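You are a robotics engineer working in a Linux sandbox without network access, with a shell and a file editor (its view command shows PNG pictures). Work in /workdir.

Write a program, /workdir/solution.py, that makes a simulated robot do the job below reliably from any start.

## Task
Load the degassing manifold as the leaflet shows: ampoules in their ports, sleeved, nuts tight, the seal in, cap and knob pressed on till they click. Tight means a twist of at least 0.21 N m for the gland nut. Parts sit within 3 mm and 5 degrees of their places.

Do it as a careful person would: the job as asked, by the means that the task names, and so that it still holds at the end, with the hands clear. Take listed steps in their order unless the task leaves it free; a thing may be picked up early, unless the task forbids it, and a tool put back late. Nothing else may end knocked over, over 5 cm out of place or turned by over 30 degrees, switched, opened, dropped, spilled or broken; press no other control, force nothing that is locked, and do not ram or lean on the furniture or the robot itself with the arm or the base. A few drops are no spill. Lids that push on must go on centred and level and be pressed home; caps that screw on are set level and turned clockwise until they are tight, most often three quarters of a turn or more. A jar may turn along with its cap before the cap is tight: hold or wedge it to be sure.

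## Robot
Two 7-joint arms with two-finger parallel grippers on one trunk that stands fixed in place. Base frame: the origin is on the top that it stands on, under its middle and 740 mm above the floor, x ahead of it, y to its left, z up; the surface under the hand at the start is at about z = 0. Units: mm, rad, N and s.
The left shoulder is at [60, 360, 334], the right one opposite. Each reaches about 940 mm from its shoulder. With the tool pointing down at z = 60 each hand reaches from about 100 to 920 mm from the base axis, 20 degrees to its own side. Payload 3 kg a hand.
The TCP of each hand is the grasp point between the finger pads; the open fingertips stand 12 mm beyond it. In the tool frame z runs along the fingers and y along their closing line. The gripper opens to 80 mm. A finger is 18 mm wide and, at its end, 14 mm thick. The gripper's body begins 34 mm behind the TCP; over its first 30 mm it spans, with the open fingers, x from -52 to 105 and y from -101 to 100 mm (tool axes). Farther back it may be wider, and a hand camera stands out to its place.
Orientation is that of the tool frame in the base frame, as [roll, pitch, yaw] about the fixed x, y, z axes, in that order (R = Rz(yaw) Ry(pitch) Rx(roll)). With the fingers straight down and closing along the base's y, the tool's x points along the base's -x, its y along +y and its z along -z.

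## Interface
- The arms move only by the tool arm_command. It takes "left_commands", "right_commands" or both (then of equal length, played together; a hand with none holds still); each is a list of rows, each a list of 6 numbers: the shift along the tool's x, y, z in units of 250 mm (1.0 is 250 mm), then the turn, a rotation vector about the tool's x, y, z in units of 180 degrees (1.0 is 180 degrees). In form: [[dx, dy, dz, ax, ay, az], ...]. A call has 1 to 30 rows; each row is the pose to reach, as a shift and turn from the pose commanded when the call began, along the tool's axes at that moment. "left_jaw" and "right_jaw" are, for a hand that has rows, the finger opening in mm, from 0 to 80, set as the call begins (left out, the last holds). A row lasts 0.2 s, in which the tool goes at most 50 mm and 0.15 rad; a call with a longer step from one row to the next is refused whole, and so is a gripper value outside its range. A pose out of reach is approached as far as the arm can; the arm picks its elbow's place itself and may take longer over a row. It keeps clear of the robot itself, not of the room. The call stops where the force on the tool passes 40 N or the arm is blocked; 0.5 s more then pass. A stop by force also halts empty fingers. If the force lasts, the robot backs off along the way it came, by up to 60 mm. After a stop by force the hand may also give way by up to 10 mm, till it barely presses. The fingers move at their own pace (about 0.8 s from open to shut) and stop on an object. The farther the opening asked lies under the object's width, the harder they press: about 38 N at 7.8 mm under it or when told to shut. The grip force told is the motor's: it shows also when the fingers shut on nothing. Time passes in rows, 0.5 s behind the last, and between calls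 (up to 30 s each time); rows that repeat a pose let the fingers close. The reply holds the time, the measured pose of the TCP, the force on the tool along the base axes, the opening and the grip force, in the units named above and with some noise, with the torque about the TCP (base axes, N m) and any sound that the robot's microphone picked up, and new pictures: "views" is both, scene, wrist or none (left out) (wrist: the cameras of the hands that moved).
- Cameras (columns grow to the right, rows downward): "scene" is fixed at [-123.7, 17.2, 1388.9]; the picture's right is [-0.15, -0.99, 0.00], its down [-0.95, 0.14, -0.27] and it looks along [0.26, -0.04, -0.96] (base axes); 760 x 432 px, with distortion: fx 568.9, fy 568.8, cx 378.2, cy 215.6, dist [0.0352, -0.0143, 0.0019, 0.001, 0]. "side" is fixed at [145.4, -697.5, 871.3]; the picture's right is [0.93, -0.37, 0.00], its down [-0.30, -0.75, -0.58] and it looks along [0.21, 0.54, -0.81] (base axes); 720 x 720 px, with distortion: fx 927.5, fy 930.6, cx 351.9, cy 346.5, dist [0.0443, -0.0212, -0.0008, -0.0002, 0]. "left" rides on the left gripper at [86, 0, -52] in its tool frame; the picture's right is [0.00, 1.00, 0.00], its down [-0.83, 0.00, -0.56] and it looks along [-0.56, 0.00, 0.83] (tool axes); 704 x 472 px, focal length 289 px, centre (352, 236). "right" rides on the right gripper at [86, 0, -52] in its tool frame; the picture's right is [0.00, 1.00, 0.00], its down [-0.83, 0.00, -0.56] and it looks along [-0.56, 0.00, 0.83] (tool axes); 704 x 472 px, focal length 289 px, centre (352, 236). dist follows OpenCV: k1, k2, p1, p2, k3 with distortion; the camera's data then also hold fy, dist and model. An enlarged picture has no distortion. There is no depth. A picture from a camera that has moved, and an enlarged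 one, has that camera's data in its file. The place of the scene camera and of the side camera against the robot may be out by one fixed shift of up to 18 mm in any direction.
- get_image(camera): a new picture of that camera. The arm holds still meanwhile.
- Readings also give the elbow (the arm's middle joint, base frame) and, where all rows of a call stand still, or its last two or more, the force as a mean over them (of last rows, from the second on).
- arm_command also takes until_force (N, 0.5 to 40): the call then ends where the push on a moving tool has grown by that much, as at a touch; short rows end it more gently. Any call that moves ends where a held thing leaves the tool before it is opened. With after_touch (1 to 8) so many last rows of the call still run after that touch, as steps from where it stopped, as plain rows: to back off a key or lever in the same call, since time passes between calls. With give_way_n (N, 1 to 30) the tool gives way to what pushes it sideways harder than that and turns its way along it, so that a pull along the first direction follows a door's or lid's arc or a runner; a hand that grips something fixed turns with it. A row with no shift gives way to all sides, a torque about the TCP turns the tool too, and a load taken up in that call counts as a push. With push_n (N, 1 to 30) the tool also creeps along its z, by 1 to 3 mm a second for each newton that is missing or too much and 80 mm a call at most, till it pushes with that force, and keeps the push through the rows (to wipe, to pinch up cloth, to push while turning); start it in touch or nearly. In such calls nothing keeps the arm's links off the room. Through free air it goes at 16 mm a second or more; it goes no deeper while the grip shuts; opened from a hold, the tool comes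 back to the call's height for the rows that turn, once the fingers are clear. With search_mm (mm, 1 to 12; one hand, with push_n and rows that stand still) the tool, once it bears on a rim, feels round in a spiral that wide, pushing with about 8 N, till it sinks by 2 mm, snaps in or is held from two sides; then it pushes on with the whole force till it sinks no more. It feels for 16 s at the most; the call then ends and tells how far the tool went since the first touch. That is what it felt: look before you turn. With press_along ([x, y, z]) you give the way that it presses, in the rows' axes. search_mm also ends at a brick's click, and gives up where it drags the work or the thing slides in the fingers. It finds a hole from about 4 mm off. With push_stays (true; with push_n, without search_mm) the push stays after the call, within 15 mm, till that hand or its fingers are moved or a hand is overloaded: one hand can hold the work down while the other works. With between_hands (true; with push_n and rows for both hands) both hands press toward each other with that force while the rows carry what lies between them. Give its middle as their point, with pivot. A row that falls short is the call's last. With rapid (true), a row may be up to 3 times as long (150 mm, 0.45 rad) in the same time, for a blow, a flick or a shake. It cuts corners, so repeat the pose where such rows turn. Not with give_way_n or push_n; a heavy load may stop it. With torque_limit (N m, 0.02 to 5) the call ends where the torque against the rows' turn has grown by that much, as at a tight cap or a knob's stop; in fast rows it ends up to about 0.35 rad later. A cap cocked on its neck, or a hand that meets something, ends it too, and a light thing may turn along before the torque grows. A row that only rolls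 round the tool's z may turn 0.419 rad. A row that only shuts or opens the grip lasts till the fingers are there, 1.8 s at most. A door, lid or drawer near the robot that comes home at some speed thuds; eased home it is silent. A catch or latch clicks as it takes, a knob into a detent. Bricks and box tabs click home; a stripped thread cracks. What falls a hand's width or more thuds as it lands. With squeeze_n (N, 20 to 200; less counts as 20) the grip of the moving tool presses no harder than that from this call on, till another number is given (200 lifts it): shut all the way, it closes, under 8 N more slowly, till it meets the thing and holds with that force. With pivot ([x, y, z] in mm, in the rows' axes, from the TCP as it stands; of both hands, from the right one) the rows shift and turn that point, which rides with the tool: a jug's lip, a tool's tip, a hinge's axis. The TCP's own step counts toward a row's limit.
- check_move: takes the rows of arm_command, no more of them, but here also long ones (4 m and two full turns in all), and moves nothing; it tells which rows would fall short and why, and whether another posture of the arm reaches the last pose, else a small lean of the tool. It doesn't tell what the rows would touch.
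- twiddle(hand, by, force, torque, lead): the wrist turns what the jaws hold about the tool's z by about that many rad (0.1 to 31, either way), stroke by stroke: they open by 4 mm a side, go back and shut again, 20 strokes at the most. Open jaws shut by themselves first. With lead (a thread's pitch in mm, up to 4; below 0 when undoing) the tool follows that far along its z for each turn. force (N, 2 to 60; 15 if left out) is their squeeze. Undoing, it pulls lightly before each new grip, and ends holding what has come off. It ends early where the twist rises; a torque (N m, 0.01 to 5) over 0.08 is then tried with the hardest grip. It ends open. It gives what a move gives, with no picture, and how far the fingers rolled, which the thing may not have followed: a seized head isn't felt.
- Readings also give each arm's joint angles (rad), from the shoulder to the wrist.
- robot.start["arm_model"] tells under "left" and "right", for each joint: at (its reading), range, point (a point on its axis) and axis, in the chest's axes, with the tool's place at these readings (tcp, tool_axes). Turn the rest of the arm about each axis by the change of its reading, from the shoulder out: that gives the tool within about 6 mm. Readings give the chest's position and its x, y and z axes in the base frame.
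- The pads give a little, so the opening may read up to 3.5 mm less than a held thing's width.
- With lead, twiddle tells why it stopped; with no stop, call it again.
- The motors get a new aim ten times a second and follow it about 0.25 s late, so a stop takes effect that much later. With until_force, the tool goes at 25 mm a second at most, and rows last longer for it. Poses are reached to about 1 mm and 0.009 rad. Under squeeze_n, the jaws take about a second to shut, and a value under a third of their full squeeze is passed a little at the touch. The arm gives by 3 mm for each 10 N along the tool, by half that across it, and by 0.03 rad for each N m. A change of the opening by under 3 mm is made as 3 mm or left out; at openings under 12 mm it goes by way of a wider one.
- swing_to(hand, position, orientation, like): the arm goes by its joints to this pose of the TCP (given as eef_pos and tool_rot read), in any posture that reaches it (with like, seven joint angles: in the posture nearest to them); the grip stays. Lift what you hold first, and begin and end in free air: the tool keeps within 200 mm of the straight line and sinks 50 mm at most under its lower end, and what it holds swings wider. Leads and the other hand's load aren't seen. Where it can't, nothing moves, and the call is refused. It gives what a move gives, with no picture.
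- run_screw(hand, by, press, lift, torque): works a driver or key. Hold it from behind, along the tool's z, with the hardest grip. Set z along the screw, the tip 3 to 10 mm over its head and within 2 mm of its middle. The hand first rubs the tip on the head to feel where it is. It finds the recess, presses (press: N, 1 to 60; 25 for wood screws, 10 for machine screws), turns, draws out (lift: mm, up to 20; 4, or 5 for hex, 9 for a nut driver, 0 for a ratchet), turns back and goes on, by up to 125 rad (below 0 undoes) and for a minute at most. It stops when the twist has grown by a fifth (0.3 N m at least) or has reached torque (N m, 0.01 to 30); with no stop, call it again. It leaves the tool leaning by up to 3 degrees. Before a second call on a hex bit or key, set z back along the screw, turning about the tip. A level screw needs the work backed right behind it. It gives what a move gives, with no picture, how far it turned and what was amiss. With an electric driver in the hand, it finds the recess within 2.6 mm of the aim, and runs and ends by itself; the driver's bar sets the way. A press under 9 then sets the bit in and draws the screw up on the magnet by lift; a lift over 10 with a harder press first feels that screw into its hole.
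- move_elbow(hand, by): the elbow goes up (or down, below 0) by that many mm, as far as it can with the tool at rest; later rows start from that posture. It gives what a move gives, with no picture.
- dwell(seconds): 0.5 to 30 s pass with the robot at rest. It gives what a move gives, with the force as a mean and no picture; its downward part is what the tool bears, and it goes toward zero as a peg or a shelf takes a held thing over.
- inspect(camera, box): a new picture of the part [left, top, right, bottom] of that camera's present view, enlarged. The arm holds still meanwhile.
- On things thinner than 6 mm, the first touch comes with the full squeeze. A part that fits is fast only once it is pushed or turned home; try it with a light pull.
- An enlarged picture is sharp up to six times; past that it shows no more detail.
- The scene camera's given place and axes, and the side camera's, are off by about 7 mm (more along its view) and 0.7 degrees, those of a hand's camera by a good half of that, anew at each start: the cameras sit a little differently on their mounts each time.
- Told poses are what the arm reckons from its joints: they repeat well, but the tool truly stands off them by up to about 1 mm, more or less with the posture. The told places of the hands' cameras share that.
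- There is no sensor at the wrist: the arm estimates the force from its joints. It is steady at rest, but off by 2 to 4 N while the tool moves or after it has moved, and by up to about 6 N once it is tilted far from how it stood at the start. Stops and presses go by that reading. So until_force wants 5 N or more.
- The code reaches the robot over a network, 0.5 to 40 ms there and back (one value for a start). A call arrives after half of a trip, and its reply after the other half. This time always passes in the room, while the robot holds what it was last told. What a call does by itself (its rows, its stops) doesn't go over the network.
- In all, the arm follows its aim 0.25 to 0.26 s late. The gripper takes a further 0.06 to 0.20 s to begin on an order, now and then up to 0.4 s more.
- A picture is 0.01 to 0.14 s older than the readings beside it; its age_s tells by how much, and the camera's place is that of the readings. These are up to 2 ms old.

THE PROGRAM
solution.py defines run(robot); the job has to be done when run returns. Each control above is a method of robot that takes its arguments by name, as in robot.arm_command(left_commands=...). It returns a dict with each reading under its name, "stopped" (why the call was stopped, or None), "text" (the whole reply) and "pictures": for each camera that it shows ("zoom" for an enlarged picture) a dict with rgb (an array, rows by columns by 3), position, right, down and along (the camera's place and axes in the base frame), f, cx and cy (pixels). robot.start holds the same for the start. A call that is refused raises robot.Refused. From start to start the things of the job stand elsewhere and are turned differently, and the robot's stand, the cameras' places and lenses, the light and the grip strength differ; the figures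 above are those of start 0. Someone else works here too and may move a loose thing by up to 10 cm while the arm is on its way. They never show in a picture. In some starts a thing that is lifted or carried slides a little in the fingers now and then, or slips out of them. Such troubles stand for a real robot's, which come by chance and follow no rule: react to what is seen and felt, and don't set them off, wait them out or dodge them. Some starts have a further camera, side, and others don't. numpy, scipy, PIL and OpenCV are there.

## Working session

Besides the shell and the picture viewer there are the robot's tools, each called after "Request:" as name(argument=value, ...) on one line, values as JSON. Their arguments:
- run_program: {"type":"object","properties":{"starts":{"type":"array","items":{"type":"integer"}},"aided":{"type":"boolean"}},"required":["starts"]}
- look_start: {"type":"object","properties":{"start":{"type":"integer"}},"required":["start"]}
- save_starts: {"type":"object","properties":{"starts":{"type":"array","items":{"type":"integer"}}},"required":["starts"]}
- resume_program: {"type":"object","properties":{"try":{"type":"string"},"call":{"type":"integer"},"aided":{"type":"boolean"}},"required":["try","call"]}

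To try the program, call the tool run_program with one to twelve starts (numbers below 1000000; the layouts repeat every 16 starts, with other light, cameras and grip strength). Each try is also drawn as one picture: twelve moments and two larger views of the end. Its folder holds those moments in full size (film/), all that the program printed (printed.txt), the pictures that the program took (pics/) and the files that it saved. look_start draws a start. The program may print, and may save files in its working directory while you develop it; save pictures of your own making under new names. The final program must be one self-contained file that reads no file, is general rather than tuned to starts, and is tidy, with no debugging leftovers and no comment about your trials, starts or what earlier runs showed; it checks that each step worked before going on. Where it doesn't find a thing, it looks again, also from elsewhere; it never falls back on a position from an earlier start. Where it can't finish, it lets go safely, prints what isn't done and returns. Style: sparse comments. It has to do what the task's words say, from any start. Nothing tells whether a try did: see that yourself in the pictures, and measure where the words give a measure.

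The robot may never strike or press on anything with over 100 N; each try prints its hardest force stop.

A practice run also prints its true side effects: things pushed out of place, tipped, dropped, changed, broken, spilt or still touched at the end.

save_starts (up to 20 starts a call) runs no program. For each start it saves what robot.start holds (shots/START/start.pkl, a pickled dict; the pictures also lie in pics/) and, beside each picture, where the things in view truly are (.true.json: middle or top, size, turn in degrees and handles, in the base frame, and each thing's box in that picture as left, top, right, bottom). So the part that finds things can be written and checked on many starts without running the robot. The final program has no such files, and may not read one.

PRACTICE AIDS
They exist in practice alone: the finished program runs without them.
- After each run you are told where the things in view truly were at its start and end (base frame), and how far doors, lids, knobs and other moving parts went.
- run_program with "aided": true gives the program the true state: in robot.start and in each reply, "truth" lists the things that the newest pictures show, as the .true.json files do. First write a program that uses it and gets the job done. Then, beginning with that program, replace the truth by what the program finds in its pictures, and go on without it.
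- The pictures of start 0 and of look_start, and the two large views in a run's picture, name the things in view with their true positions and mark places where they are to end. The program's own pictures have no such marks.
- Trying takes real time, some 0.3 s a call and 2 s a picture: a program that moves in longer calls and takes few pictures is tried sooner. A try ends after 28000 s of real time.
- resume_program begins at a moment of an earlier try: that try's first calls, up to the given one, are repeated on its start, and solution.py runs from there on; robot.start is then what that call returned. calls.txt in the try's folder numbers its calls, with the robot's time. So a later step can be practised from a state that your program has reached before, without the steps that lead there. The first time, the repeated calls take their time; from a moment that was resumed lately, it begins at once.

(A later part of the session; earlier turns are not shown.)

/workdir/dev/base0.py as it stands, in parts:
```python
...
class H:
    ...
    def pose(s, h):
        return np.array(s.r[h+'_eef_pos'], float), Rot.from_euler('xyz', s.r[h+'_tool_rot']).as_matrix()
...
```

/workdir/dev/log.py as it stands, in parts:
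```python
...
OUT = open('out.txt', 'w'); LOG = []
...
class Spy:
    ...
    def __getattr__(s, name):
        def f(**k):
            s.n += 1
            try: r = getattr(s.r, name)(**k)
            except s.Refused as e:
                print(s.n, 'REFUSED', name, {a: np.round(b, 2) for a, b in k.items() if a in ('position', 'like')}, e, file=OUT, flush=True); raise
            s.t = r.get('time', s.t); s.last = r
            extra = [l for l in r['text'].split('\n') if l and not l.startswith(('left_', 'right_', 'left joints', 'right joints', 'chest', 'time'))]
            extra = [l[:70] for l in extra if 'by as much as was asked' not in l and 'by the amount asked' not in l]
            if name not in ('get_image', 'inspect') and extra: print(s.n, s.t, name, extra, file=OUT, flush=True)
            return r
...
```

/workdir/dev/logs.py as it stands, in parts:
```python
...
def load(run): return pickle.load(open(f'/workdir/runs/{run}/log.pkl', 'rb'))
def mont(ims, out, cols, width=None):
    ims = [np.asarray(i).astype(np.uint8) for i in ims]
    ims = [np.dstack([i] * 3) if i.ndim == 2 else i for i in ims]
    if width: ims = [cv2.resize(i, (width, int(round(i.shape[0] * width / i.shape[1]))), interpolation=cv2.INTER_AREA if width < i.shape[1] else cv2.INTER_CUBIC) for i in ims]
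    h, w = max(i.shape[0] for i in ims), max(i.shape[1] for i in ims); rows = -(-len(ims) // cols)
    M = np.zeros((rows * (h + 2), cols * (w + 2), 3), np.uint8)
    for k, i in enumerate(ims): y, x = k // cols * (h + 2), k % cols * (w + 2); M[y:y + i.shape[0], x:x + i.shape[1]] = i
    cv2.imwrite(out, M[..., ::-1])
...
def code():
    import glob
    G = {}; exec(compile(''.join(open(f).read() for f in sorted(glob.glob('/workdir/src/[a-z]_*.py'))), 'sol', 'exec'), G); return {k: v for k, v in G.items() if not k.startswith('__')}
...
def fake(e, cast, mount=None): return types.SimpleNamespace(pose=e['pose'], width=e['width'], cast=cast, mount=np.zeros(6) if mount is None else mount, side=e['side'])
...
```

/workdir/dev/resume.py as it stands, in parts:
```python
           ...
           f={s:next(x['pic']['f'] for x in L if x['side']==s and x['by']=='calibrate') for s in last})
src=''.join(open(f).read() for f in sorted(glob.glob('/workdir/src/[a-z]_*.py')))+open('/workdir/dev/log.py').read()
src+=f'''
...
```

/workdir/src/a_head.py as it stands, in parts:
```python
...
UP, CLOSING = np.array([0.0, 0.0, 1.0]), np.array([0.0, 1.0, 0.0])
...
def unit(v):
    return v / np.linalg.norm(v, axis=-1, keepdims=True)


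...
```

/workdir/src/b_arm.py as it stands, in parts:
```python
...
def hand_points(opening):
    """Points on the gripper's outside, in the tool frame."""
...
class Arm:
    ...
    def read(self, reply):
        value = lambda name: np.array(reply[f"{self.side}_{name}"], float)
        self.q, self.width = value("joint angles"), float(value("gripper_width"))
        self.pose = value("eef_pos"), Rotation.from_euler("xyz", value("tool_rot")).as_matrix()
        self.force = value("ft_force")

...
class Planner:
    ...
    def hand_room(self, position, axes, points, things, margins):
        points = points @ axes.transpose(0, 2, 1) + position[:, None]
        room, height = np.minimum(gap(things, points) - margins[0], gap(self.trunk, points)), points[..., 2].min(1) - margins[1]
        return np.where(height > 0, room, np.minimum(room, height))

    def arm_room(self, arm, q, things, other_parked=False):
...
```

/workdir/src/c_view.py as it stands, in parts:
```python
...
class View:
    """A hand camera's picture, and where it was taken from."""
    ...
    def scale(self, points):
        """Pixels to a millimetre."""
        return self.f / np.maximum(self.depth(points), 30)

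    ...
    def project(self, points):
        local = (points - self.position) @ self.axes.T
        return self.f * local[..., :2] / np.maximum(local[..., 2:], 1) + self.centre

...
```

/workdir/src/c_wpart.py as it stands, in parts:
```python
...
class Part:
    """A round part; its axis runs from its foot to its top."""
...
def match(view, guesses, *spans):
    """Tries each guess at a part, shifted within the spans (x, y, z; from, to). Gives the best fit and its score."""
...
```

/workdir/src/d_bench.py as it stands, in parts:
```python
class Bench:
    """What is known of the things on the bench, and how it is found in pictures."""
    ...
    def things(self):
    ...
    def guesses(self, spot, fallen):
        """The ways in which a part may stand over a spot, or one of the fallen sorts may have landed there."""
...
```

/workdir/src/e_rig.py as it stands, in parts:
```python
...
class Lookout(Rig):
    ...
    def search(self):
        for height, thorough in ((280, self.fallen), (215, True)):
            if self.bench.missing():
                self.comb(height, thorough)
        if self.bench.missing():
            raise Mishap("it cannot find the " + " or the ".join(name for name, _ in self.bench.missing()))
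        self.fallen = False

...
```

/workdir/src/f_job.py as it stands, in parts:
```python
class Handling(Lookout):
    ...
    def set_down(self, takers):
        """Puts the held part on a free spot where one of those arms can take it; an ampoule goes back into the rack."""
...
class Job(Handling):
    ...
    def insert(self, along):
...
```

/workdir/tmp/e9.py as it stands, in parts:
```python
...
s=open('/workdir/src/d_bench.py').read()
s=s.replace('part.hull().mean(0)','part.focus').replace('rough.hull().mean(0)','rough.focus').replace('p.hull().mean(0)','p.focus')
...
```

```bash
cd /workdir && grep -v "stopped in row" runs/036_start58/out.txt | awk '($1>=38 && $1<=112) || ($1>=570 && $1<=596)' | cut -c1-240
```

```text
38 48.3 gaze [   5.62 -106.89   12.  ] 280 [('nut', 'brass')]
39 51.9   swing True left [  1. 204. 329.] [ 1.78 -1.21  0.19  2.91  0.07  1.66 -0.49]
40 54.0   swing True left [245.  21. 225.] [ 1.01 -0.34  0.03  2.75  0.17  0.69 -0.  ]
41 56.1   swing True left [  85. -109.  199.] [1.32 0.03 0.09 2.41 0.52 0.86 0.99]
43 56.8 survey [235.92 199.99   0.01] [355.14 202.21   0.  ] [421.9  123.3   -0.06] [array([-4.93, -1.01,  0.02, -0.01, -0.  , -0.  ]), array([-0.21, -3.04, -7.1 , -0.  , -0.01, -0.01])] [<yellow ampoule [355.6 137.6   0. ] [0. 0. 1.]>, <gr
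43 56.8 free <brass nut [  35.2 -152.2    0. ] [0. 0. 1.]> <left cost 2.5 at [  37. -152.   71.] z [-0.29 -0.08 -0.96] y [ 0.26 -0.97  0.  ] open 46.0>
44 64.8   swing True left [334. 114.  95.] [ 0.36  0.08  0.43  2.7  -0.73  0.6   0.31]
45 66.6   swing True left [ 314. -155.  185.] [-0.18  0.66  1.13  2.31 -1.38  0.2  -0.18]
46 68.1   swing True left [  37. -152.   71.] [ 0.28  1.    1.13  2.29 -1.12  0.65 -0.68]
48 69.2 approach <brass nut [  35.2 -152.2    0. ] [0. 0. 1.]> <brass nut [  34.3 -152.4    0. ] [0. 0. 1.]> <left cost 2.5 at [  36. -152.   71.] z [-0.29 -0.08 -0.96] y [ 0.26 -0.97  0.  ] open 46.0>
53 76.0 picked <brass nut [ 2.6  0.1 15.4] [-0.29 -0.01 -0.96]> 29.3
54 79.1   swing True left [171. -71. 121.] [-0.01  0.52  1.22  2.45 -0.48  0.75 -0.19]
55 80.1 swing_to ['heard: thud', 'stopped (left hand): the held thing left the tool; the commanded pose ']
56 81.7 MISHAP clear_corners 0 the part slipped out of the fingers
56 81.7 gaze [187.35 -66.63  12.  ] 280 [('nut', 'brass')]
57 84.5   swing True left [ 228. -122.  199.] [1.23 0.28 0.   2.01 0.01 1.25 0.02]
59 85.2   again <brass nut [ 150.1 -119.8   15. ] [-0.98 -0.2   0.  ]> missing []
59 85.2 gaze [ 138.8  -122.12   15.  ] 190 []
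60 87.9   swing True left [ 206. -158.  109.] [1.19 0.47 0.05 1.99 0.23 1.03 0.43]
62 88.7 free <white sleeve [ 99.2 222.7   0. ] [0. 0. 1.]> <right cost 3.2 at [103. 221.  71.] z [-0.59  0.34 -0.73] y [0.5  0.87 0.  ] open 36.0>
63 94.1   swing True left [370. 330. 550.] [ 0.1  -0.72  0.    2.16  0.    1.7   0.1 ]
64 95.6   swing True right [ 402. -124.  480.] [ 0.41 -0.45  0.04  2.16  0.34  1.47  0.29]
65 REFUSED swing_to {'position': array([102.76, 220.7 ,  71.42]), 'like': array([1.32, 0.54, 0.07, 2.1 , 1.3 , 0.7 , 0.77])} it found no way there; nothing moved
65 95.6   swing False right [ 402. -124.  480.] [1.32 0.54 0.07 2.1  1.3  0.7  0.77]
66 97.4   swing True right [277. 172. 273.] [0.95 0.14 0.06 2.13 0.92 1.01 0.57]
67 REFUSED swing_to {'position': array([102.76, 220.7 ,  71.42]), 'like': array([1.32, 0.54, 0.07, 2.1 , 1.3 , 0.7 , 0.77])} it found no way there; nothing moved
67 97.4   swing False right [277. 172. 273.] [1.32 0.54 0.07 2.1  1.3  0.7  0.77]
68 98.6   swing True right [175. 221. 157.] [1.16 0.38 0.07 2.11 1.15 0.82 0.69]
69 REFUSED swing_to {'position': array([102.76, 220.7 ,  71.42]), 'like': array([1.32, 0.54, 0.07, 2.1 , 1.3 , 0.7 , 0.77])} it found no way there; nothing moved
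69 98.6   swing False right [175. 221. 157.] [1.32 0.54 0.07 2.1  1.3  0.7  0.77]
70 99.7   swing True right [121. 221. 143.] [1.29 0.38 0.04 2.15 1.2  0.77 0.84]
71 REFUSED swing_to {'position': array([102.76, 220.7 ,  71.42]), 'like': array([1.32, 0.54, 0.07, 2.1 , 1.3 , 0.7 , 0.77])} it found no way there; nothing moved
71 99.7   swing False right [121. 221. 143.] [1.32 0.54 0.07 2.1  1.3  0.7  0.77]
72 101.0   swing True right [ 94. 101.  71.] [1.26 0.33 0.09 2.46 1.46 0.69 0.53]
73 REFUSED swing_to {'position': array([102.76, 220.7 ,  71.42]), 'like': array([1.32, 0.54, 0.07, 2.1 , 1.3 , 0.7 , 0.77])} it found no way there; nothing moved
73 101.0   swing False right [ 94. 101.  71.] [1.32 0.54 0.07 2.1  1.3  0.7  0.77]
74 102.2   swing True right [100. 175.  72.] [1.29 0.45 0.08 2.25 1.37 0.69 0.67]
75 REFUSED swing_to {'position': array([102.76, 220.7 ,  71.42]), 'like': array([1.32, 0.54, 0.07, 2.1 , 1.3 , 0.7 , 0.77])} it found no way there; nothing moved
75 102.2   swing False right [100. 175.  72.] [1.32 0.54 0.07 2.1  1.3  0.7  0.77]
76 103.2   swing True right [100. 186. 122.] [1.28 0.35 0.08 2.26 1.26 0.72 0.81]
77 REFUSED swing_to {'position': array([102.76, 220.7 ,  71.42]), 'like': array([1.32, 0.54, 0.07, 2.1 , 1.3 , 0.7 , 0.77])} it found no way there; nothing moved
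77 103.2   swing False right [100. 186. 122.] [1.32 0.54 0.07 2.1  1.3  0.7  0.77]
78 104.3   swing True right [100. 186. 172.] [1.27 0.23 0.09 2.29 1.17 0.75 0.93]
79 REFUSED swing_to {'position': array([102.76, 220.7 ,  71.42]), 'like': array([1.32, 0.54, 0.07, 2.1 , 1.3 , 0.7 , 0.77])} it found no way there; nothing moved
79 104.3   swing False right [100. 186. 172.] [1.32 0.54 0.07 2.1  1.3  0.7  0.77]
80 105.3   swing True right [102. 210. 115.] [1.29 0.42 0.08 2.18 1.25 0.72 0.83]
81 106.6   swing True right [ 94. 101.  71.] [1.26 0.33 0.09 2.46 1.46 0.69 0.53]
82 REFUSED swing_to {'position': array([102.76, 220.7 ,  71.42]), 'like': array([1.32, 0.54, 0.07, 2.1 , 1.3 , 0.7 , 0.77])} it found no way there; nothing moved
82 106.6   swing False right [ 94. 101.  71.] [1.32 0.54 0.07 2.1  1.3  0.7  0.77]
83 107.7   swing True right [100. 174.  72.] [1.29 0.45 0.08 2.25 1.37 0.69 0.67]
84 108.9   swing True right [ 94. 101.  71.] [1.26 0.33 0.09 2.46 1.46 0.69 0.53]
85 REFUSED swing_to {'position': array([102.76, 220.7 ,  71.42]), 'like': array([1.32, 0.54, 0.07, 2.1 , 1.3 , 0.7 , 0.77])} it found no way there; nothing moved
85 108.9   swing False right [ 94. 101.  71.] [1.32 0.54 0.07 2.1  1.3  0.7  0.77]
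86 110.1   swing True right [100. 175.  72.] [1.27 0.45 0.09 2.25 1.36 0.69 0.67]
87 111.3   swing True right [ 94. 101.  71.] [1.26 0.33 0.09 2.46 1.46 0.69 0.53]
88 REFUSED swing_to {'position': array([102.76, 220.7 ,  71.42]), 'like': array([1.32, 0.54, 0.07, 2.1 , 1.3 , 0.7 , 0.77])} it found no way there; nothing moved
88 111.3   swing False right [ 94. 101.  71.] [1.32 0.54 0.07 2.1  1.3  0.7  0.77]
89 112.4   swing True right [100. 175.  72.] [1.29 0.45 0.08 2.25 1.37 0.69 0.67]
90 113.6   swing True right [ 94. 101.  71.] [1.26 0.33 0.09 2.46 1.46 0.69 0.53]
91 REFUSED swing_to {'position': array([102.76, 220.7 ,  71.42]), 'like': array([1.32, 0.54, 0.07, 2.1 , 1.3 , 0.7 , 0.77])} it found no way there; nothing moved
91 113.6   swing False right [ 94. 101.  71.] [1.32 0.54 0.07 2.1  1.3  0.7  0.77]
92 114.7   swing True right [100. 175.  72.] [1.28 0.45 0.09 2.25 1.36 0.69 0.67]
93 115.9   swing True right [ 94. 101.  71.] [1.26 0.33 0.09 2.46 1.46 0.69 0.53]
94 REFUSED swing_to {'position': array([102.76, 220.7 ,  71.42]), 'like': array([1.32, 0.54, 0.07, 2.1 , 1.3 , 0.7 , 0.77])} it found no way there; nothing moved
94 115.9   swing False right [ 94. 101.  71.] [1.32 0.54 0.07 2.1  1.3  0.7  0.77]
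95 117.0   swing True right [100. 175.  72.] [1.29 0.45 0.08 2.25 1.37 0.69 0.67]
96 118.2   swing True right [ 94. 101.  71.] [1.26 0.33 0.09 2.46 1.46 0.69 0.53]
97 REFUSED swing_to {'position': array([102.76, 220.7 ,  71.42]), 'like': array([1.32, 0.54, 0.07, 2.1 , 1.3 , 0.7 , 0.77])} it found no way there; nothing moved
97 118.2   swing False right [ 94. 101.  71.] [1.32 0.54 0.07 2.1  1.3  0.7  0.77]
98 119.3   swing True right [100. 175.  72.] [1.27 0.45 0.09 2.25 1.36 0.69 0.67]
99 120.5   swing True right [ 94. 101.  71.] [1.26 0.33 0.09 2.46 1.46 0.69 0.53]
100 REFUSED swing_to {'position': array([102.76, 220.7 ,  71.42]), 'like': array([1.32, 0.54, 0.07, 2.1 , 1.3 , 0.7 , 0.77])} it found no way there; nothing moved
100 120.5   swing False right [ 94. 101.  71.] [1.32 0.54 0.07 2.1  1.3  0.7  0.77]
101 121.6   swing True right [100. 175.  72.] [1.28 0.45 0.08 2.25 1.36 0.69 0.67]
102 122.8   swing True right [ 94. 101.  71.] [1.26 0.33 0.09 2.46 1.46 0.69 0.53]
103 REFUSED swing_to {'position': array([102.76, 220.7 ,  71.42]), 'like': array([1.32, 0.54, 0.07, 2.1 , 1.3 , 0.7 , 0.77])} it found no way there; nothing moved
103 122.8   swing False right [ 94. 101.  71.] [1.32 0.54 0.07 2.1  1.3  0.7  0.77]
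104 123.9   swing True right [100. 174.  72.] [1.29 0.45 0.08 2.25 1.36 0.69 0.67]
104 123.9 MISHAP clear_corners 1 the right arm cannot get there
104 123.9 free <white sleeve [ 99.2 222.7   0. ] [0. 0. 1.]> <right cost 4.0 at [101. 220.  71.] z [-0.22  0.38 -0.9 ] y [-0.87 -0.5   0.  ] open 36.0>
105 128.5   swing True right [100. 209. 121.] [ 1.05  0.39  0.44  2.28  0.41  0.32 -0.38]
106 129.9   swing True right [101. 220.  71.] [ 0.88  0.6   0.57  2.3   0.11 -0.02 -0.88]
108 131.0 approach <white sleeve [ 99.2 222.7   0. ] [0. 0. 1.]> <white sleeve [ 97.  222.4   0. ] [0. 0. 1.]> <right cost 4.0 at [ 98. 220.  71.] z [-0.22  0.38 -0.9 ] y [-0.87 -0.5   0.  ] open 36.0>
572 789.1 stroke 2.4 2 [1.6 0.1 0.4] [235.8 169.5  71. ]
576 792.1 verify 0.7069296245857437
576 792.1 == load nut brass -93 0 cpu 58.8
576 792.1 free <brass nut [ 139.6 -122.7    0. ] [0. 0. 1.]> <left cost 1.0 at [ 140. -124.   71.] z [-0.08  0.29 -0.96] y [0.97 0.26 0.  ] open 46.0>
577 795.4   swing True right [ 370. -330.  550.] [ 0.1  -0.72  0.    2.16  0.    1.7   0.1 ]
578 798.3   swing True left [ 140. -124.   71.] [1.39 0.43 0.01 2.2  0.03 0.82 0.07]
580 799.0 MISHAP load 0 the nut has been moved
580 799.0 == load nut brass -93 1 cpu 60.0
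580 799.0 gaze [ 132.1  -122.67   12.  ] 280 [('nut', 'brass')]
581 801.0   swing True left [ 186. -145.  199.] [1.22 0.28 0.05 2.02 0.2  1.2  0.42]
583 801.7 free <brass nut [ 135.5 -122.     0. ] [0. 0. 1.]> <left cost 0.7 at [ 136. -124.   71.] z [-0.08  0.29 -0.96] y [0.97 0.26 0.  ] open 46.0>
584 804.1   swing True left [ 136. -124.   71.] [1.4  0.43 0.01 2.2  0.04 0.81 0.07]
586 804.8 MISHAP load 1 the nut has been moved
586 804.8 == load nut brass -93 2 cpu 61.9
586 804.8 gaze [ 132.1  -122.67   12.  ] 280 [('nut', 'brass')]
587 807.0   swing True left [ 182. -150.  199.] [1.25 0.3  0.04 1.99 0.17 1.22 0.35]
589 807.7 free <brass nut [ 136.4 -123.5    0. ] [0. 0. 1.]> <left cost 0.7 at [ 137. -125.   71.] z [-0.08  0.29 -0.96] y [0.97 0.26 0.  ] open 46.0>
590 810.0   swing True left [ 137. -125.   71.] [1.4  0.43 0.01 2.2  0.03 0.82 0.07]
592 810.8 MISHAP load 2 the nut has been moved
592 810.8 == load nut brass -93 3 cpu 63.7
592 810.8 gaze [ 132.1  -122.67   12.  ] 280 [('nut', 'brass')]
593 812.7   swing True left [ 182. -149.  199.] [1.24 0.29 0.04 2.   0.17 1.22 0.36]
595 813.5 free <brass nut [ 138.1 -121.8    0. ] [0. 0. 1.]> <left cost 0.7 at [ 139. -124.   71.] z [-0.08  0.29 -0.96] y [0.97 0.26 0.  ] open 46.0>
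596 815.9   swing True left [ 139. -124.   71.] [1.39 0.43 0.01 2.2  0.03 0.81 0.07]
```

```bash
cd /workdir && ls runs/036_start42 runs/036_start42/film | head -40; sed -n '147,153p;200,204p' runs/036_start42/calls.txt | cut -c1-420; awk '$1>=201 && $1<=203' runs/036_start42/out.txt | cut -c1-250
```

```text
runs/036_start42:
calls.txt
film
film.png
log.pkl
out.txt
pics
printed.txt
solution.py

runs/036_start42/film:
00_0s.png
01_34s.png
02_86s.png
03_122s.png
04_189s.png
05_270s.png
06_415s.png
07_575s.png
08_707s.png
09_828s.png
10_1021s.png
11_1161s.png
147 236.3 s swing_to
148 237.8 s arm_command
149 237.8 s get_image
150 238.8 s arm_command
151 241.1 s arm_command
152 244.2 s arm_command
153 244.9 s arm_command
200 333.1 s inspect
201 334.3 s arm_command
202 336.1 s arm_command
203 337.0 s arm_command
204 338.9 s arm_command
201 309.9 arm_command ['stops so far: 1, the hardest at 40 N']
202 313.9 arm_command ['stops so far: 2, the hardest at 40 N', 'stopped in row 17 (right hand): the force on the tool passed its limit']
203 315.0 arm_command ['stops so far: 2, the hardest at 40 N']
```

```bash
cd /workdir && cat > tmp/ly.py <<'E'
import sys; sys.path.insert(0,'/workdir/dev')
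from logs import *
g=types.SimpleNamespace(**code()); L=load('036_start58'); ims=[]; UP=g.UP
for e in L:
    if e['n'] in (58,61,579,582,588,594):
        pic=dict(e['pic'],rgb=cv2.imdecode(e['pic']['rgb'],1)); v=g.View(pic,fake(e,e['cast'],e['mount'])); b=g.Bench([]); b.manifold,b.rack,b.leaflet=e['fix']
        G=b.guesses(np.array([138,-122,0.]),[('nut','brass')]); G=[p for p in G if p.kind=='nut']
        r=[g.match(v,x,(-10,10),(-10,10),(0,0)) for x in ([p for p in G if p.upright],[p for p in G if p.axis[2]<-.7],[p for p in G if p.lying])]
        print(e['n'],e['by'],[(np.round(p.middle),np.round(p.axis,1),round(float(s),2)) for p,s in r],round(float(v.scale(r[0][0].middle)),2))
        c=np.int32(v.project(np.array([138,-122,15.]))); h=int(35*v.scale(r[0][0].middle)); ims.append(np.pad(pic['rgb'],((200,200),(200,200),(0,0)))[c[1]+200-h:c[1]+200+h,c[0]+200-h:c[0]+200+h])
mont(ims,'/workdir/tmp/a.png',3,300)
E
python3 tmp/ly.py
```

```text
Traceback (most recent call last):
  File "/workdir/tmp/ly.py", line 11, in <module>
    mont(ims,'/workdir/tmp/a.png',3,300)
    ~~~~^^^^^^^^^^^^^^^^^^^^^^^^^^^^^^^^
  File "/workdir/dev/logs.py", line 7, in mont
    h, w = max(i.shape[0] for i in ims), max(i.shape[1] for i in ims); rows = -(-len(ims) // cols)
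           ~~~^^^^^^^^^^^^^^^^^^^^^^^^^
ValueError: max() iterable argument is empty
```

View /workdir/tmp/a.png

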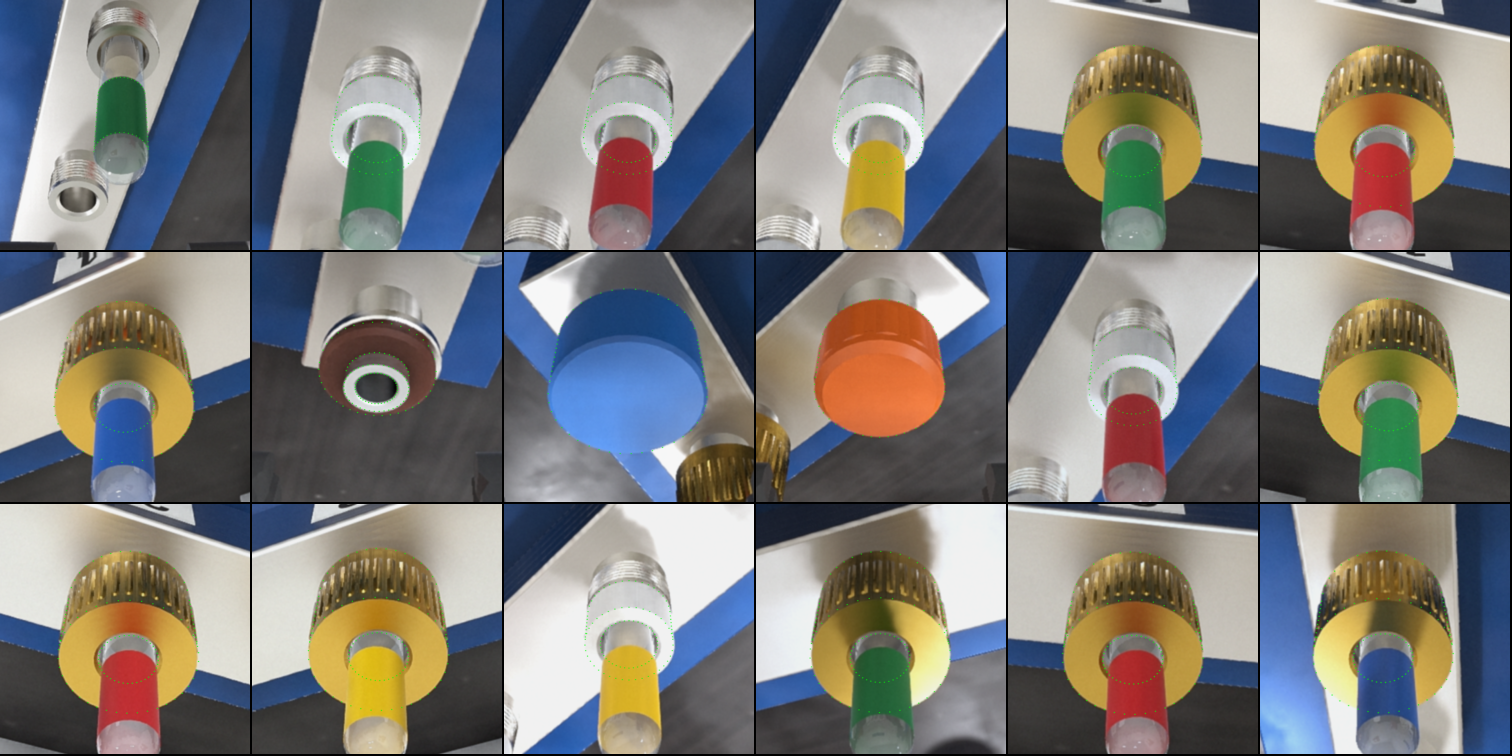

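```bash
cd /workdir && sed -i "s/if e\['n'\] in (58,61,579,582,588,594):/if e['n'] in (59,62,580,583,589,595):/" tmp/ly.py && python3 tmp/ly.py
```

```text
59 gaze [(array([ 140., -123.,   12.]), array([0., 0., 1.]), 0.68), (array([ 140., -123.,   12.]), array([ 0.,  0., -1.]), 0.74), (array([ 139., -122.,   15.]), array([-1. , -0.3,  0. ]), 1.14)] 1.08
62 gaze [(array([ 136., -122.,   12.]), array([0., 0., 1.]), 0.39), (array([ 139., -121.,   12.]), array([ 0.,  0., -1.]), 0.48), (array([ 138., -122.,   15.]), array([-1. , -0.3,  0. ]), 1.09)] 1.71
580 approach [(array([ 137., -121.,   12.]), array([0., 0., 1.]), 0.05), (array([ 140., -121.,   12.]), array([ 0.,  0., -1.]), 0.19), (array([ 139., -122.,   15.]), array([-1. , -0.3,  0. ]), 0.73)] 2.01
583 gaze [(array([ 136., -120.,   12.]), array([0., 0., 1.]), 0.46), (array([ 140., -122.,   12.]), array([ 0.,  0., -1.]), 0.63), (array([ 138., -122.,   15.]), array([-1. , -0.3,  0. ]), 0.76)] 1.11
589 gaze [(array([ 137., -122.,   12.]), array([0., 0., 1.]), 0.45), (array([ 138., -124.,   12.]), array([ 0.,  0., -1.]), 0.68), (array([ 138., -122.,   15.]), array([-1. , -0.3,  0. ]), 0.79)] 1.1
595 gaze [(array([ 138., -122.,   12.]), array([0., 0., 1.]), 0.39), (array([ 141., -122.,   12.]), array([ 0.,  0., -1.]), 0.56), (array([ 139., -122.,   15.]), array([-1. , -0.3,  0. ]), 0.74)] 1.1
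```

View /workdir/tmp/a.png

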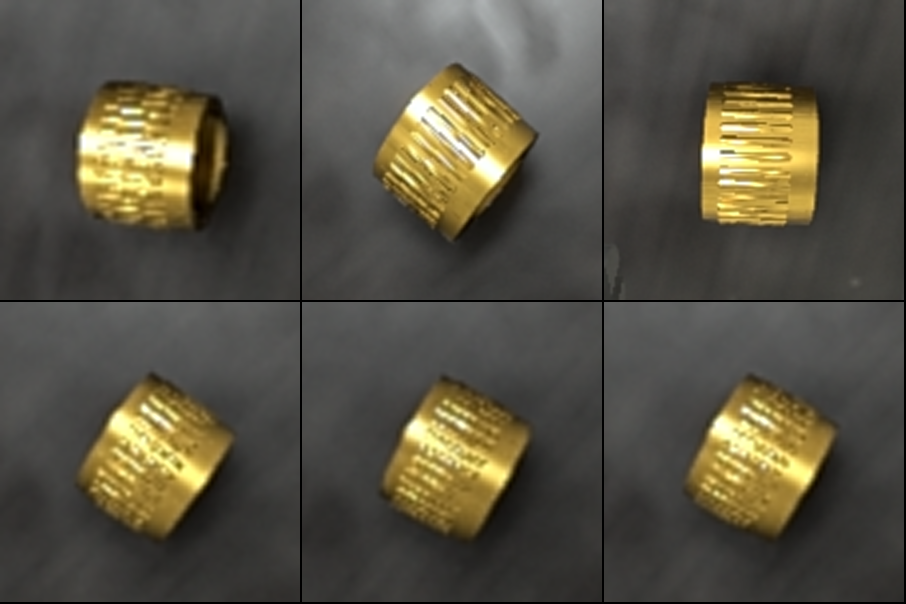

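```bash
cd /workdir && python3 - <<'E'
import sys; sys.path.insert(0,'tmp'); from ed import *
sub('dev/log.py','''            extra = [l[:70] for l in extra if 'by as much as was asked' not in l and 'by the amount asked' not in l]
''','''            if 'passed its limit' in r['text'] or 'blocked' in r['text']:
                h = 'left' if 'left hand' in r['text'] else 'right'
                print(s.n, 'FORCE', name, [l[:260] for l in extra if 'stopped' in l], *[np.array(r[h + x]) for x in ('_eef_pos', '_joint angles', '_ft_force')], 'goal', np.array(k.get('like', 0)), file=OUT)
            extra = [l[:70] for l in extra if 'by as much as was asked' not in l and 'by the amount asked' not in l and 'stops so far' not in l]
''')
E
grep -n " 205.2 s\| 200.6 s\| 309.9 s\| 308.6 s\| 307.8 s" runs/036_start42/calls.txt; cat > tmp/b2.py <<'E'
left.held=Part('sleeve','white',np.array([-13.8,-.5,17.9]),unit(np.array([.78,.09,-.62]))); job.working=left
b.loose=[p for p in b.loose if np.linalg.norm(p.foot-[129,264,0])>10]
job.set_down(job.arms)
print(open('out.txt').read()[-1500:])
E
python3 dev/resume.py 036_start42 146 tmp/b2.py
```

```text
131:131 200.6 s arm_command
132:132 205.2 s swing_to
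181:181 307.8 s swing_to
182:182 308.6 s arm_command
183:183 308.6 s get_image
184:184 309.9 s arm_command
```

Request:
resume_program(try="036_start42", call=131)

```text
start 42: the program ran to its end; ended at 210 s after 5 calls; force stops 0; side effects: none; picture: runs/037_start42/film.png
truly, at the start (base frame, mm): green banded ampoule middle [356.0, 179.0, 32.0], turned -90.0 degrees; seal sleeve middle [97.0, 222.0, 6.0], turned 103.0 degrees; red banded ampoule middle [356.0, 263.0, 32.0], turned -90.0 degrees; seal sleeve middle [357.0, 529.0, 6.0], turned 45.0 degrees; yellow banded ampoule middle [356.0, 137.0, 32.0], turned -90.0 degrees; seal sleeve middle [410.0, 415.0, 6.0], turned -24.0 degrees; blue banded ampoule middle [356.0, 221.0, 32.0], turned -90.0 degrees; seal sleeve middle [129.0, 264.0, 6.0], turned -39.0 degrees; port seal middle [153.0, 465.0, 6.0], turned -37.0 degrees; gland nut middle [33.0, -153.0, 12.0], turned -130.0 degrees; gland nut middle [346.0, -84.0, 12.0], turned -67.0 degrees; gland nut middle [186.0, -193.0, 12.0], turned -111.0 degrees; gland nut middle [233.0, -100.0, 12.0], turned 61.0 degrees; port cap middle [419.0, 561.0, 10.0], turned -22.0 degrees; vent knob middle [127.0, 139.0, 9.0], turned -38.0 degrees; manifold leaflet middle [517.0, 115.0, 133.0], turned -94.0 degrees
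truly, at the end (base frame, mm): green banded ampoule middle [356.0, 179.0, 32.0], turned -90.0 degrees; seal sleeve middle [337.0, 21.0, 6.0], turned -9.0 degrees; red banded ampoule middle [356.0, 263.0, 32.0], turned -90.0 degrees; seal sleeve middle [357.0, 529.0, 6.0], turned 45.0 degrees; yellow banded ampoule middle [356.0, 137.0, 32.0], turned -90.0 degrees; seal sleeve middle [410.0, 415.0, 6.0], turned -24.0 degrees; blue banded ampoule middle [356.0, 221.0, 32.0], turned -90.0 degrees; seal sleeve middle [497.0, 549.0, 6.0], turned -105.0 degrees; port seal middle [136.0, -121.0, 6.0], turned -97.0 degrees; gland nut middle [455.0, 639.0, 12.0], turned 141.0 degrees; gland nut middle [346.0, -84.0, 12.0], turned -67.0 degrees; gland nut middle [186.0, -193.0, 12.0], turned -111.0 degrees; gland nut middle [233.0, -100.0, 12.0], turned 61.0 degrees; port cap middle [419.0, 561.0, 10.0], turned -22.0 degrees; vent knob middle [127.0, 139.0, 9.0], turned -38.0 degrees; ring binder middle [491.0, 800.0, 159.0], turned -90.0 degrees
most recent call last):
  File "solution.py", line 1630, in run
    try: body(job,robot)
         ~~~~^^^^^^^^^^^
  File "solution.py", line 1637, in body
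    job.set_down(job.arms)
    ~~~~~~~~~~~~^^^^^^^^^^
  File "solution.py", line 1312, in set_down
    return self.put(plan, there)
           ~~~~~~~~^^^^^^^^^^^^^
  File "solution.py", line 1596, in new
    r = old(s, *a, **k)
  File "solution.py", line 1317, in put
    self.travel(plan)
    ~~~~~~~~~~~^^^^^^
  File "solution.py", line 1047, in travel
    if not self.swing(arm, q):
           ~~~~~~~~~~^^^^^^^^
  File "solution.py", line 1596, in new
    r = old(s, *a, **k)
  File "solution.py", line 1067, in swing
    self.check_grip(arm, reply)
    ~~~~~~~~~~~~~~~^^^^^^^^^^^^
  File "solution.py", line 1019, in check_grip
    raise Mishap("the part slipped out of the fingers")
<run_path>.Mishap: the part slipped out of the fingers
```

```bash
cd /workdir && cat runs/037_start42/out.txt | cut -c1-400; ls shots/10 shots/10/pics 2>/dev/null; grep -l "binder" -r shots/*/ | head; python3 - <<'E'
import json,glob,re
seen={}
for f in sorted(glob.glob('/workdir/shots/*/**/*.true.json',recursive=True)):
    d=json.load(open(f)); d=d if isinstance(d,list) else d.get('things',d)
    s=int(f.split('/')[3])
    for t in d:
        if not any(k in t['name'] for k in('ampoule','sleeve','nut','seal','cap','knob','manifold')): seen[(s%16,t['name'])]=(t.get('centre'),t.get('size'),t.get('yaw'))
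for k in sorted(seen): print(k,seen[k])
E
```

```text
1 204.4   swing True left [473. 478. 452.] [-0.28 -0.5   0.    2.3   0.    1.2  -0.31]
2 REFUSED swing_to {'position': array([473.02, 515.01,  77.84]), 'like': array([-0.28,  0.25,  0.06,  2.61, -2.1 ,  0.75, -0.31])} it found no way there; nothing moved
2 204.4   swing False left [473. 478. 452.] [-0.28  0.25  0.06  2.61 -2.1   0.75 -0.31]
3 206.8   swing True left [498. 578. 243.] [-0.27 -0.05  0.03  2.49 -1.26  0.93 -0.31]
4 208.5 swing_to ['heard: thud', 'stopped (left hand): the held thing left the tool; the commanded pose ']
shots/10:
pics
start.pkl

shots/10/pics:
000_left.json
000_left.png
000_left.true.json
000_right.json
000_right.png
000_right.true.json
000_scene.json
000_scene.png
000_scene.true.json
000_side.json
000_side.png
000_side.true.json
shots/2/pics/000_side.true.json
shots/2/pics/000_scene.true.json
shots/2/pics/000_right.true.json
shots/2/pics/000_left.true.json
(2, 'ring binder') ([491.0, 750.0, 159.0], [78.0, 285.0, 318.0], -90.0)
```

View /workdir/runs/037_start42/film.png

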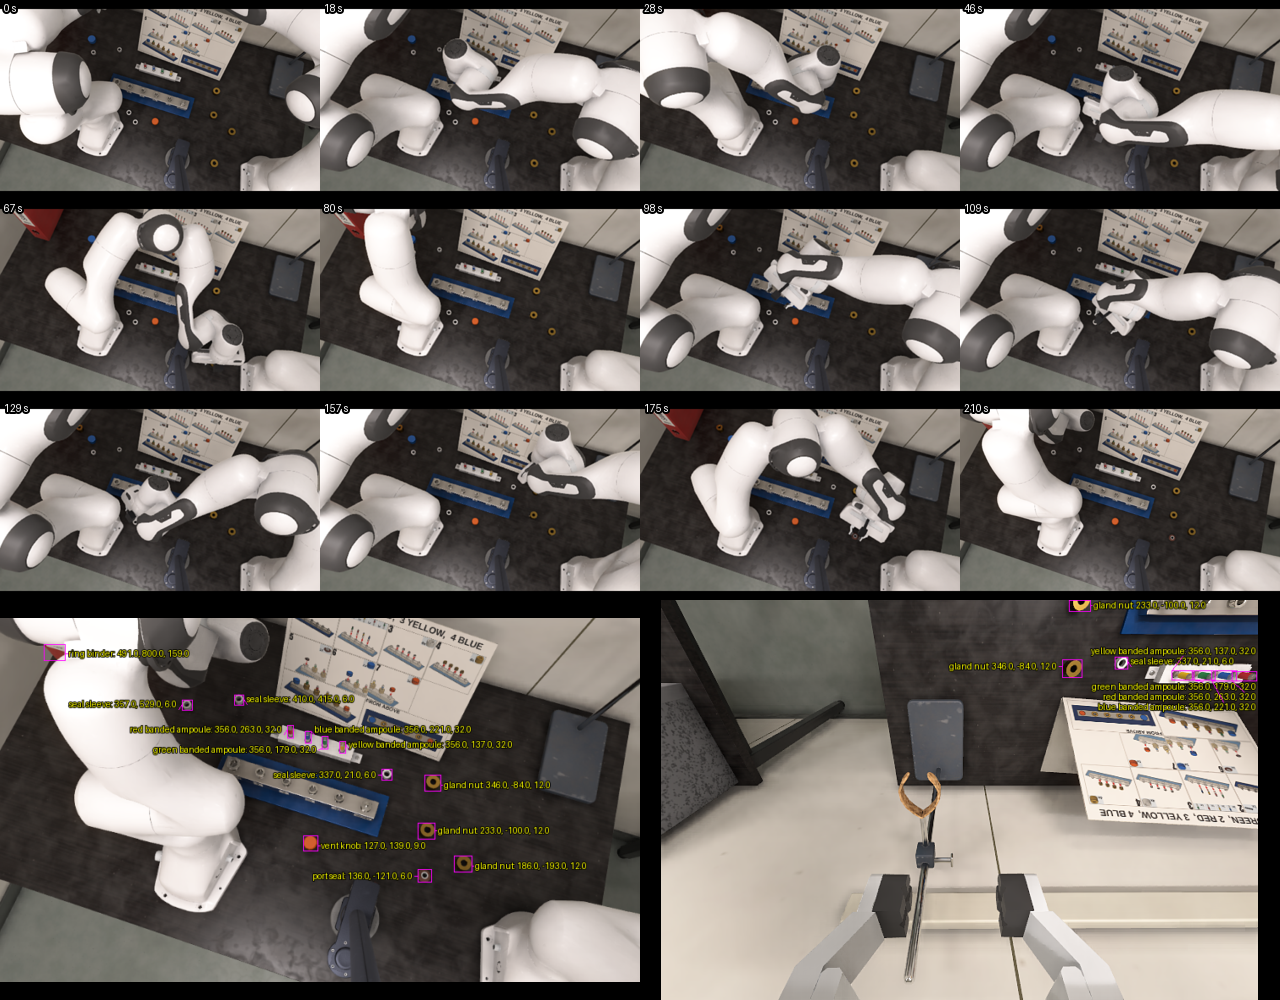

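```bash
cd /workdir && cat > tmp/b2.py <<'E'
t=robot.start['text']; print([l for l in t.split('\n') if 'stopped' in l or 'force' in l or 'moment' in l])
arm=job.working; print(arm,arm.pose[0],arm.pose[1][:,2],arm.q)
for a in job.arms: print(a,a.pose[0],a.q,job.planner.hand_room(a.pose[0][None],a.pose[1][None],hand_points(a.width),b.things(),(0,0)),job.planner.arm_room(a,a.q[None],b.things()))
E
python3 dev/resume.py 036_start42 146 tmp/b2.py
```

```text
(no output)
```

Request:
resume_program(try="036_start42", call=133)

```text
start 42: the program ran to its end; ended at 208 s after 0 calls; force stops 0; side effects: none; picture: runs/038_start42/film.png
truly, at the start (base frame, mm): green banded ampoule middle [356.0, 179.0, 32.0], turned -90.0 degrees; seal sleeve middle [97.0, 222.0, 6.0], turned 103.0 degrees; red banded ampoule middle [356.0, 263.0, 32.0], turned -90.0 degrees; seal sleeve middle [357.0, 529.0, 6.0], turned 45.0 degrees; yellow banded ampoule middle [356.0, 137.0, 32.0], turned -90.0 degrees; seal sleeve middle [410.0, 415.0, 6.0], turned -24.0 degrees; blue banded ampoule middle [356.0, 221.0, 32.0], turned -90.0 degrees; seal sleeve middle [129.0, 264.0, 6.0], turned -39.0 degrees; port seal middle [153.0, 465.0, 6.0], turned -37.0 degrees; gland nut middle [33.0, -153.0, 12.0], turned -130.0 degrees; gland nut middle [346.0, -84.0, 12.0], turned -67.0 degrees; gland nut middle [186.0, -193.0, 12.0], turned -111.0 degrees; gland nut middle [233.0, -100.0, 12.0], turned 61.0 degrees; port cap middle [419.0, 561.0, 10.0], turned -22.0 degrees; vent knob middle [127.0, 139.0, 9.0], turned -38.0 degrees; manifold leaflet middle [517.0, 115.0, 133.0], turned -94.0 degrees
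truly, at the end (base frame, mm): green banded ampoule middle [356.0, 179.0, 32.0], turned -90.0 degrees; seal sleeve middle [337.0, 21.0, 6.0], turned -9.0 degrees; red banded ampoule middle [356.0, 263.0, 32.0], turned -90.0 degrees; seal sleeve middle [357.0, 529.0, 6.0], turned 45.0 degrees; yellow banded ampoule middle [356.0, 137.0, 32.0], turned -90.0 degrees; seal sleeve middle [410.0, 415.0, 6.0], turned -24.0 degrees; blue banded ampoule middle [356.0, 221.0, 32.0], turned -90.0 degrees; seal sleeve middle [508.0, 531.0, 6.0], turned -107.0 degrees; port seal middle [136.0, -121.0, 6.0], turned -97.0 degrees; gland nut middle [455.0, 639.0, 12.0], turned 141.0 degrees; gland nut middle [346.0, -84.0, 12.0], turned -67.0 degrees; gland nut middle [186.0, -193.0, 12.0], turned -111.0 degrees; gland nut middle [233.0, -100.0, 12.0], turned 61.0 degrees; port cap middle [419.0, 561.0, 10.0], turned -22.0 degrees; vent knob middle [127.0, 139.0, 9.0], turned -38.0 degrees; ring binder middle [491.0, 800.0, 159.0], turned -90.0 degrees
['left_ft_force: [1.6, 2.4, 0.5]', 'left_moment: [-0.43, 0.08, 0.06]', 'left_finger_force: 0.0', 'right_ft_force: [0.9, -0.2, 1.4]', 'right_moment: [-0.18, 0.14, 0.01]', 'right_finger_force: 0.1', 'stopped (left hand): the held thing left the tool; the commanded pose is now the measured one']
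left [491.8 527.8 101.3] [ 0.26  0.68 -0.69] [-0.26  0.22  0.01  2.54 -1.79  0.65 -0.52]
left [491.8 527.8 101.3] [-0.26  0.22  0.01  2.54 -1.79  0.65 -0.52] [36.71] [28.]
right [ 370.  -330.2  550. ] [ 0.09 -0.72  0.    2.16  0.    1.71  0.09] [40.] [21.21]
```

```bash
cd /workdir && python3 - <<'E'
import glob,re,collections
C=collections.Counter(); ex=[]
for f in glob.glob('runs/02[04]_*/out.txt')+glob.glob('runs/036_*/out.txt'):
    n=0; goals=collections.Counter()
    for l in open(f):
        if 'REFUSED' in l: n+=1; goals[re.search(r"position': array\(\[(.*?)\]",l).group(1)]+=1
        elif '  swing' in l or 'swing_to' in l: pass
        elif n:
            C[(n,max(goals.values()),'cannot get' in l)]+=1
            if 'cannot get' in l: ex.append((f[5:16],goals.most_common(1)))
            n=0; goals=collections.Counter()
print(sorted(C.items())); print(ex)
E
grep -h -B2 "cannot get" runs/020_start34/out.txt | grep REFUSED | cut -c1-200; grep -h -A1 "cannot get" runs/020_start34/out.txt | grep free | cut -c1-200
```

```text
[((1, 1, False), 3), ((2, 1, False), 3), ((2, 2, False), 1), ((16, 16, True), 2)]
[('036_start58', [('102.76, 220.7 ,  71.42', 16)]), ('036_start42', [(' 99.77, 219.67,  71.42', 16)])]
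75 110.7 free <orange knob [-35.7  89.6   0. ] [0. 0. 1.]> <right cost 5.1 at [-40.  91.  71.] z [ 0.72 -0.3  -0.62] y [-0.38 -0.92  0.  ] open 58.0>
75 110.7 free <orange knob [-35.7  89.6   0. ] [0. 0. 1.]> <right cost 5.1 at [-36.  94.  71.] z [ 0.09 -0.68 -0.73] y [-0.99 -0.13  0.  ] open 46.0>
75 110.7 free <orange knob [-35.7  89.6   0. ] [0. 0. 1.]> <right cost 5.2 at [-38.  94.  71.] z [ 0.39 -0.68 -0.62] y [-0.87 -0.5   0.  ] open 58.0>
75 110.7 free <orange knob [-35.7  89.6   0. ] [0. 0. 1.]> <right cost 5.5 at [-33.  93.  71.] z [-0.53 -0.53 -0.66] y [-0.71  0.71  0.  ] open 46.0>
```

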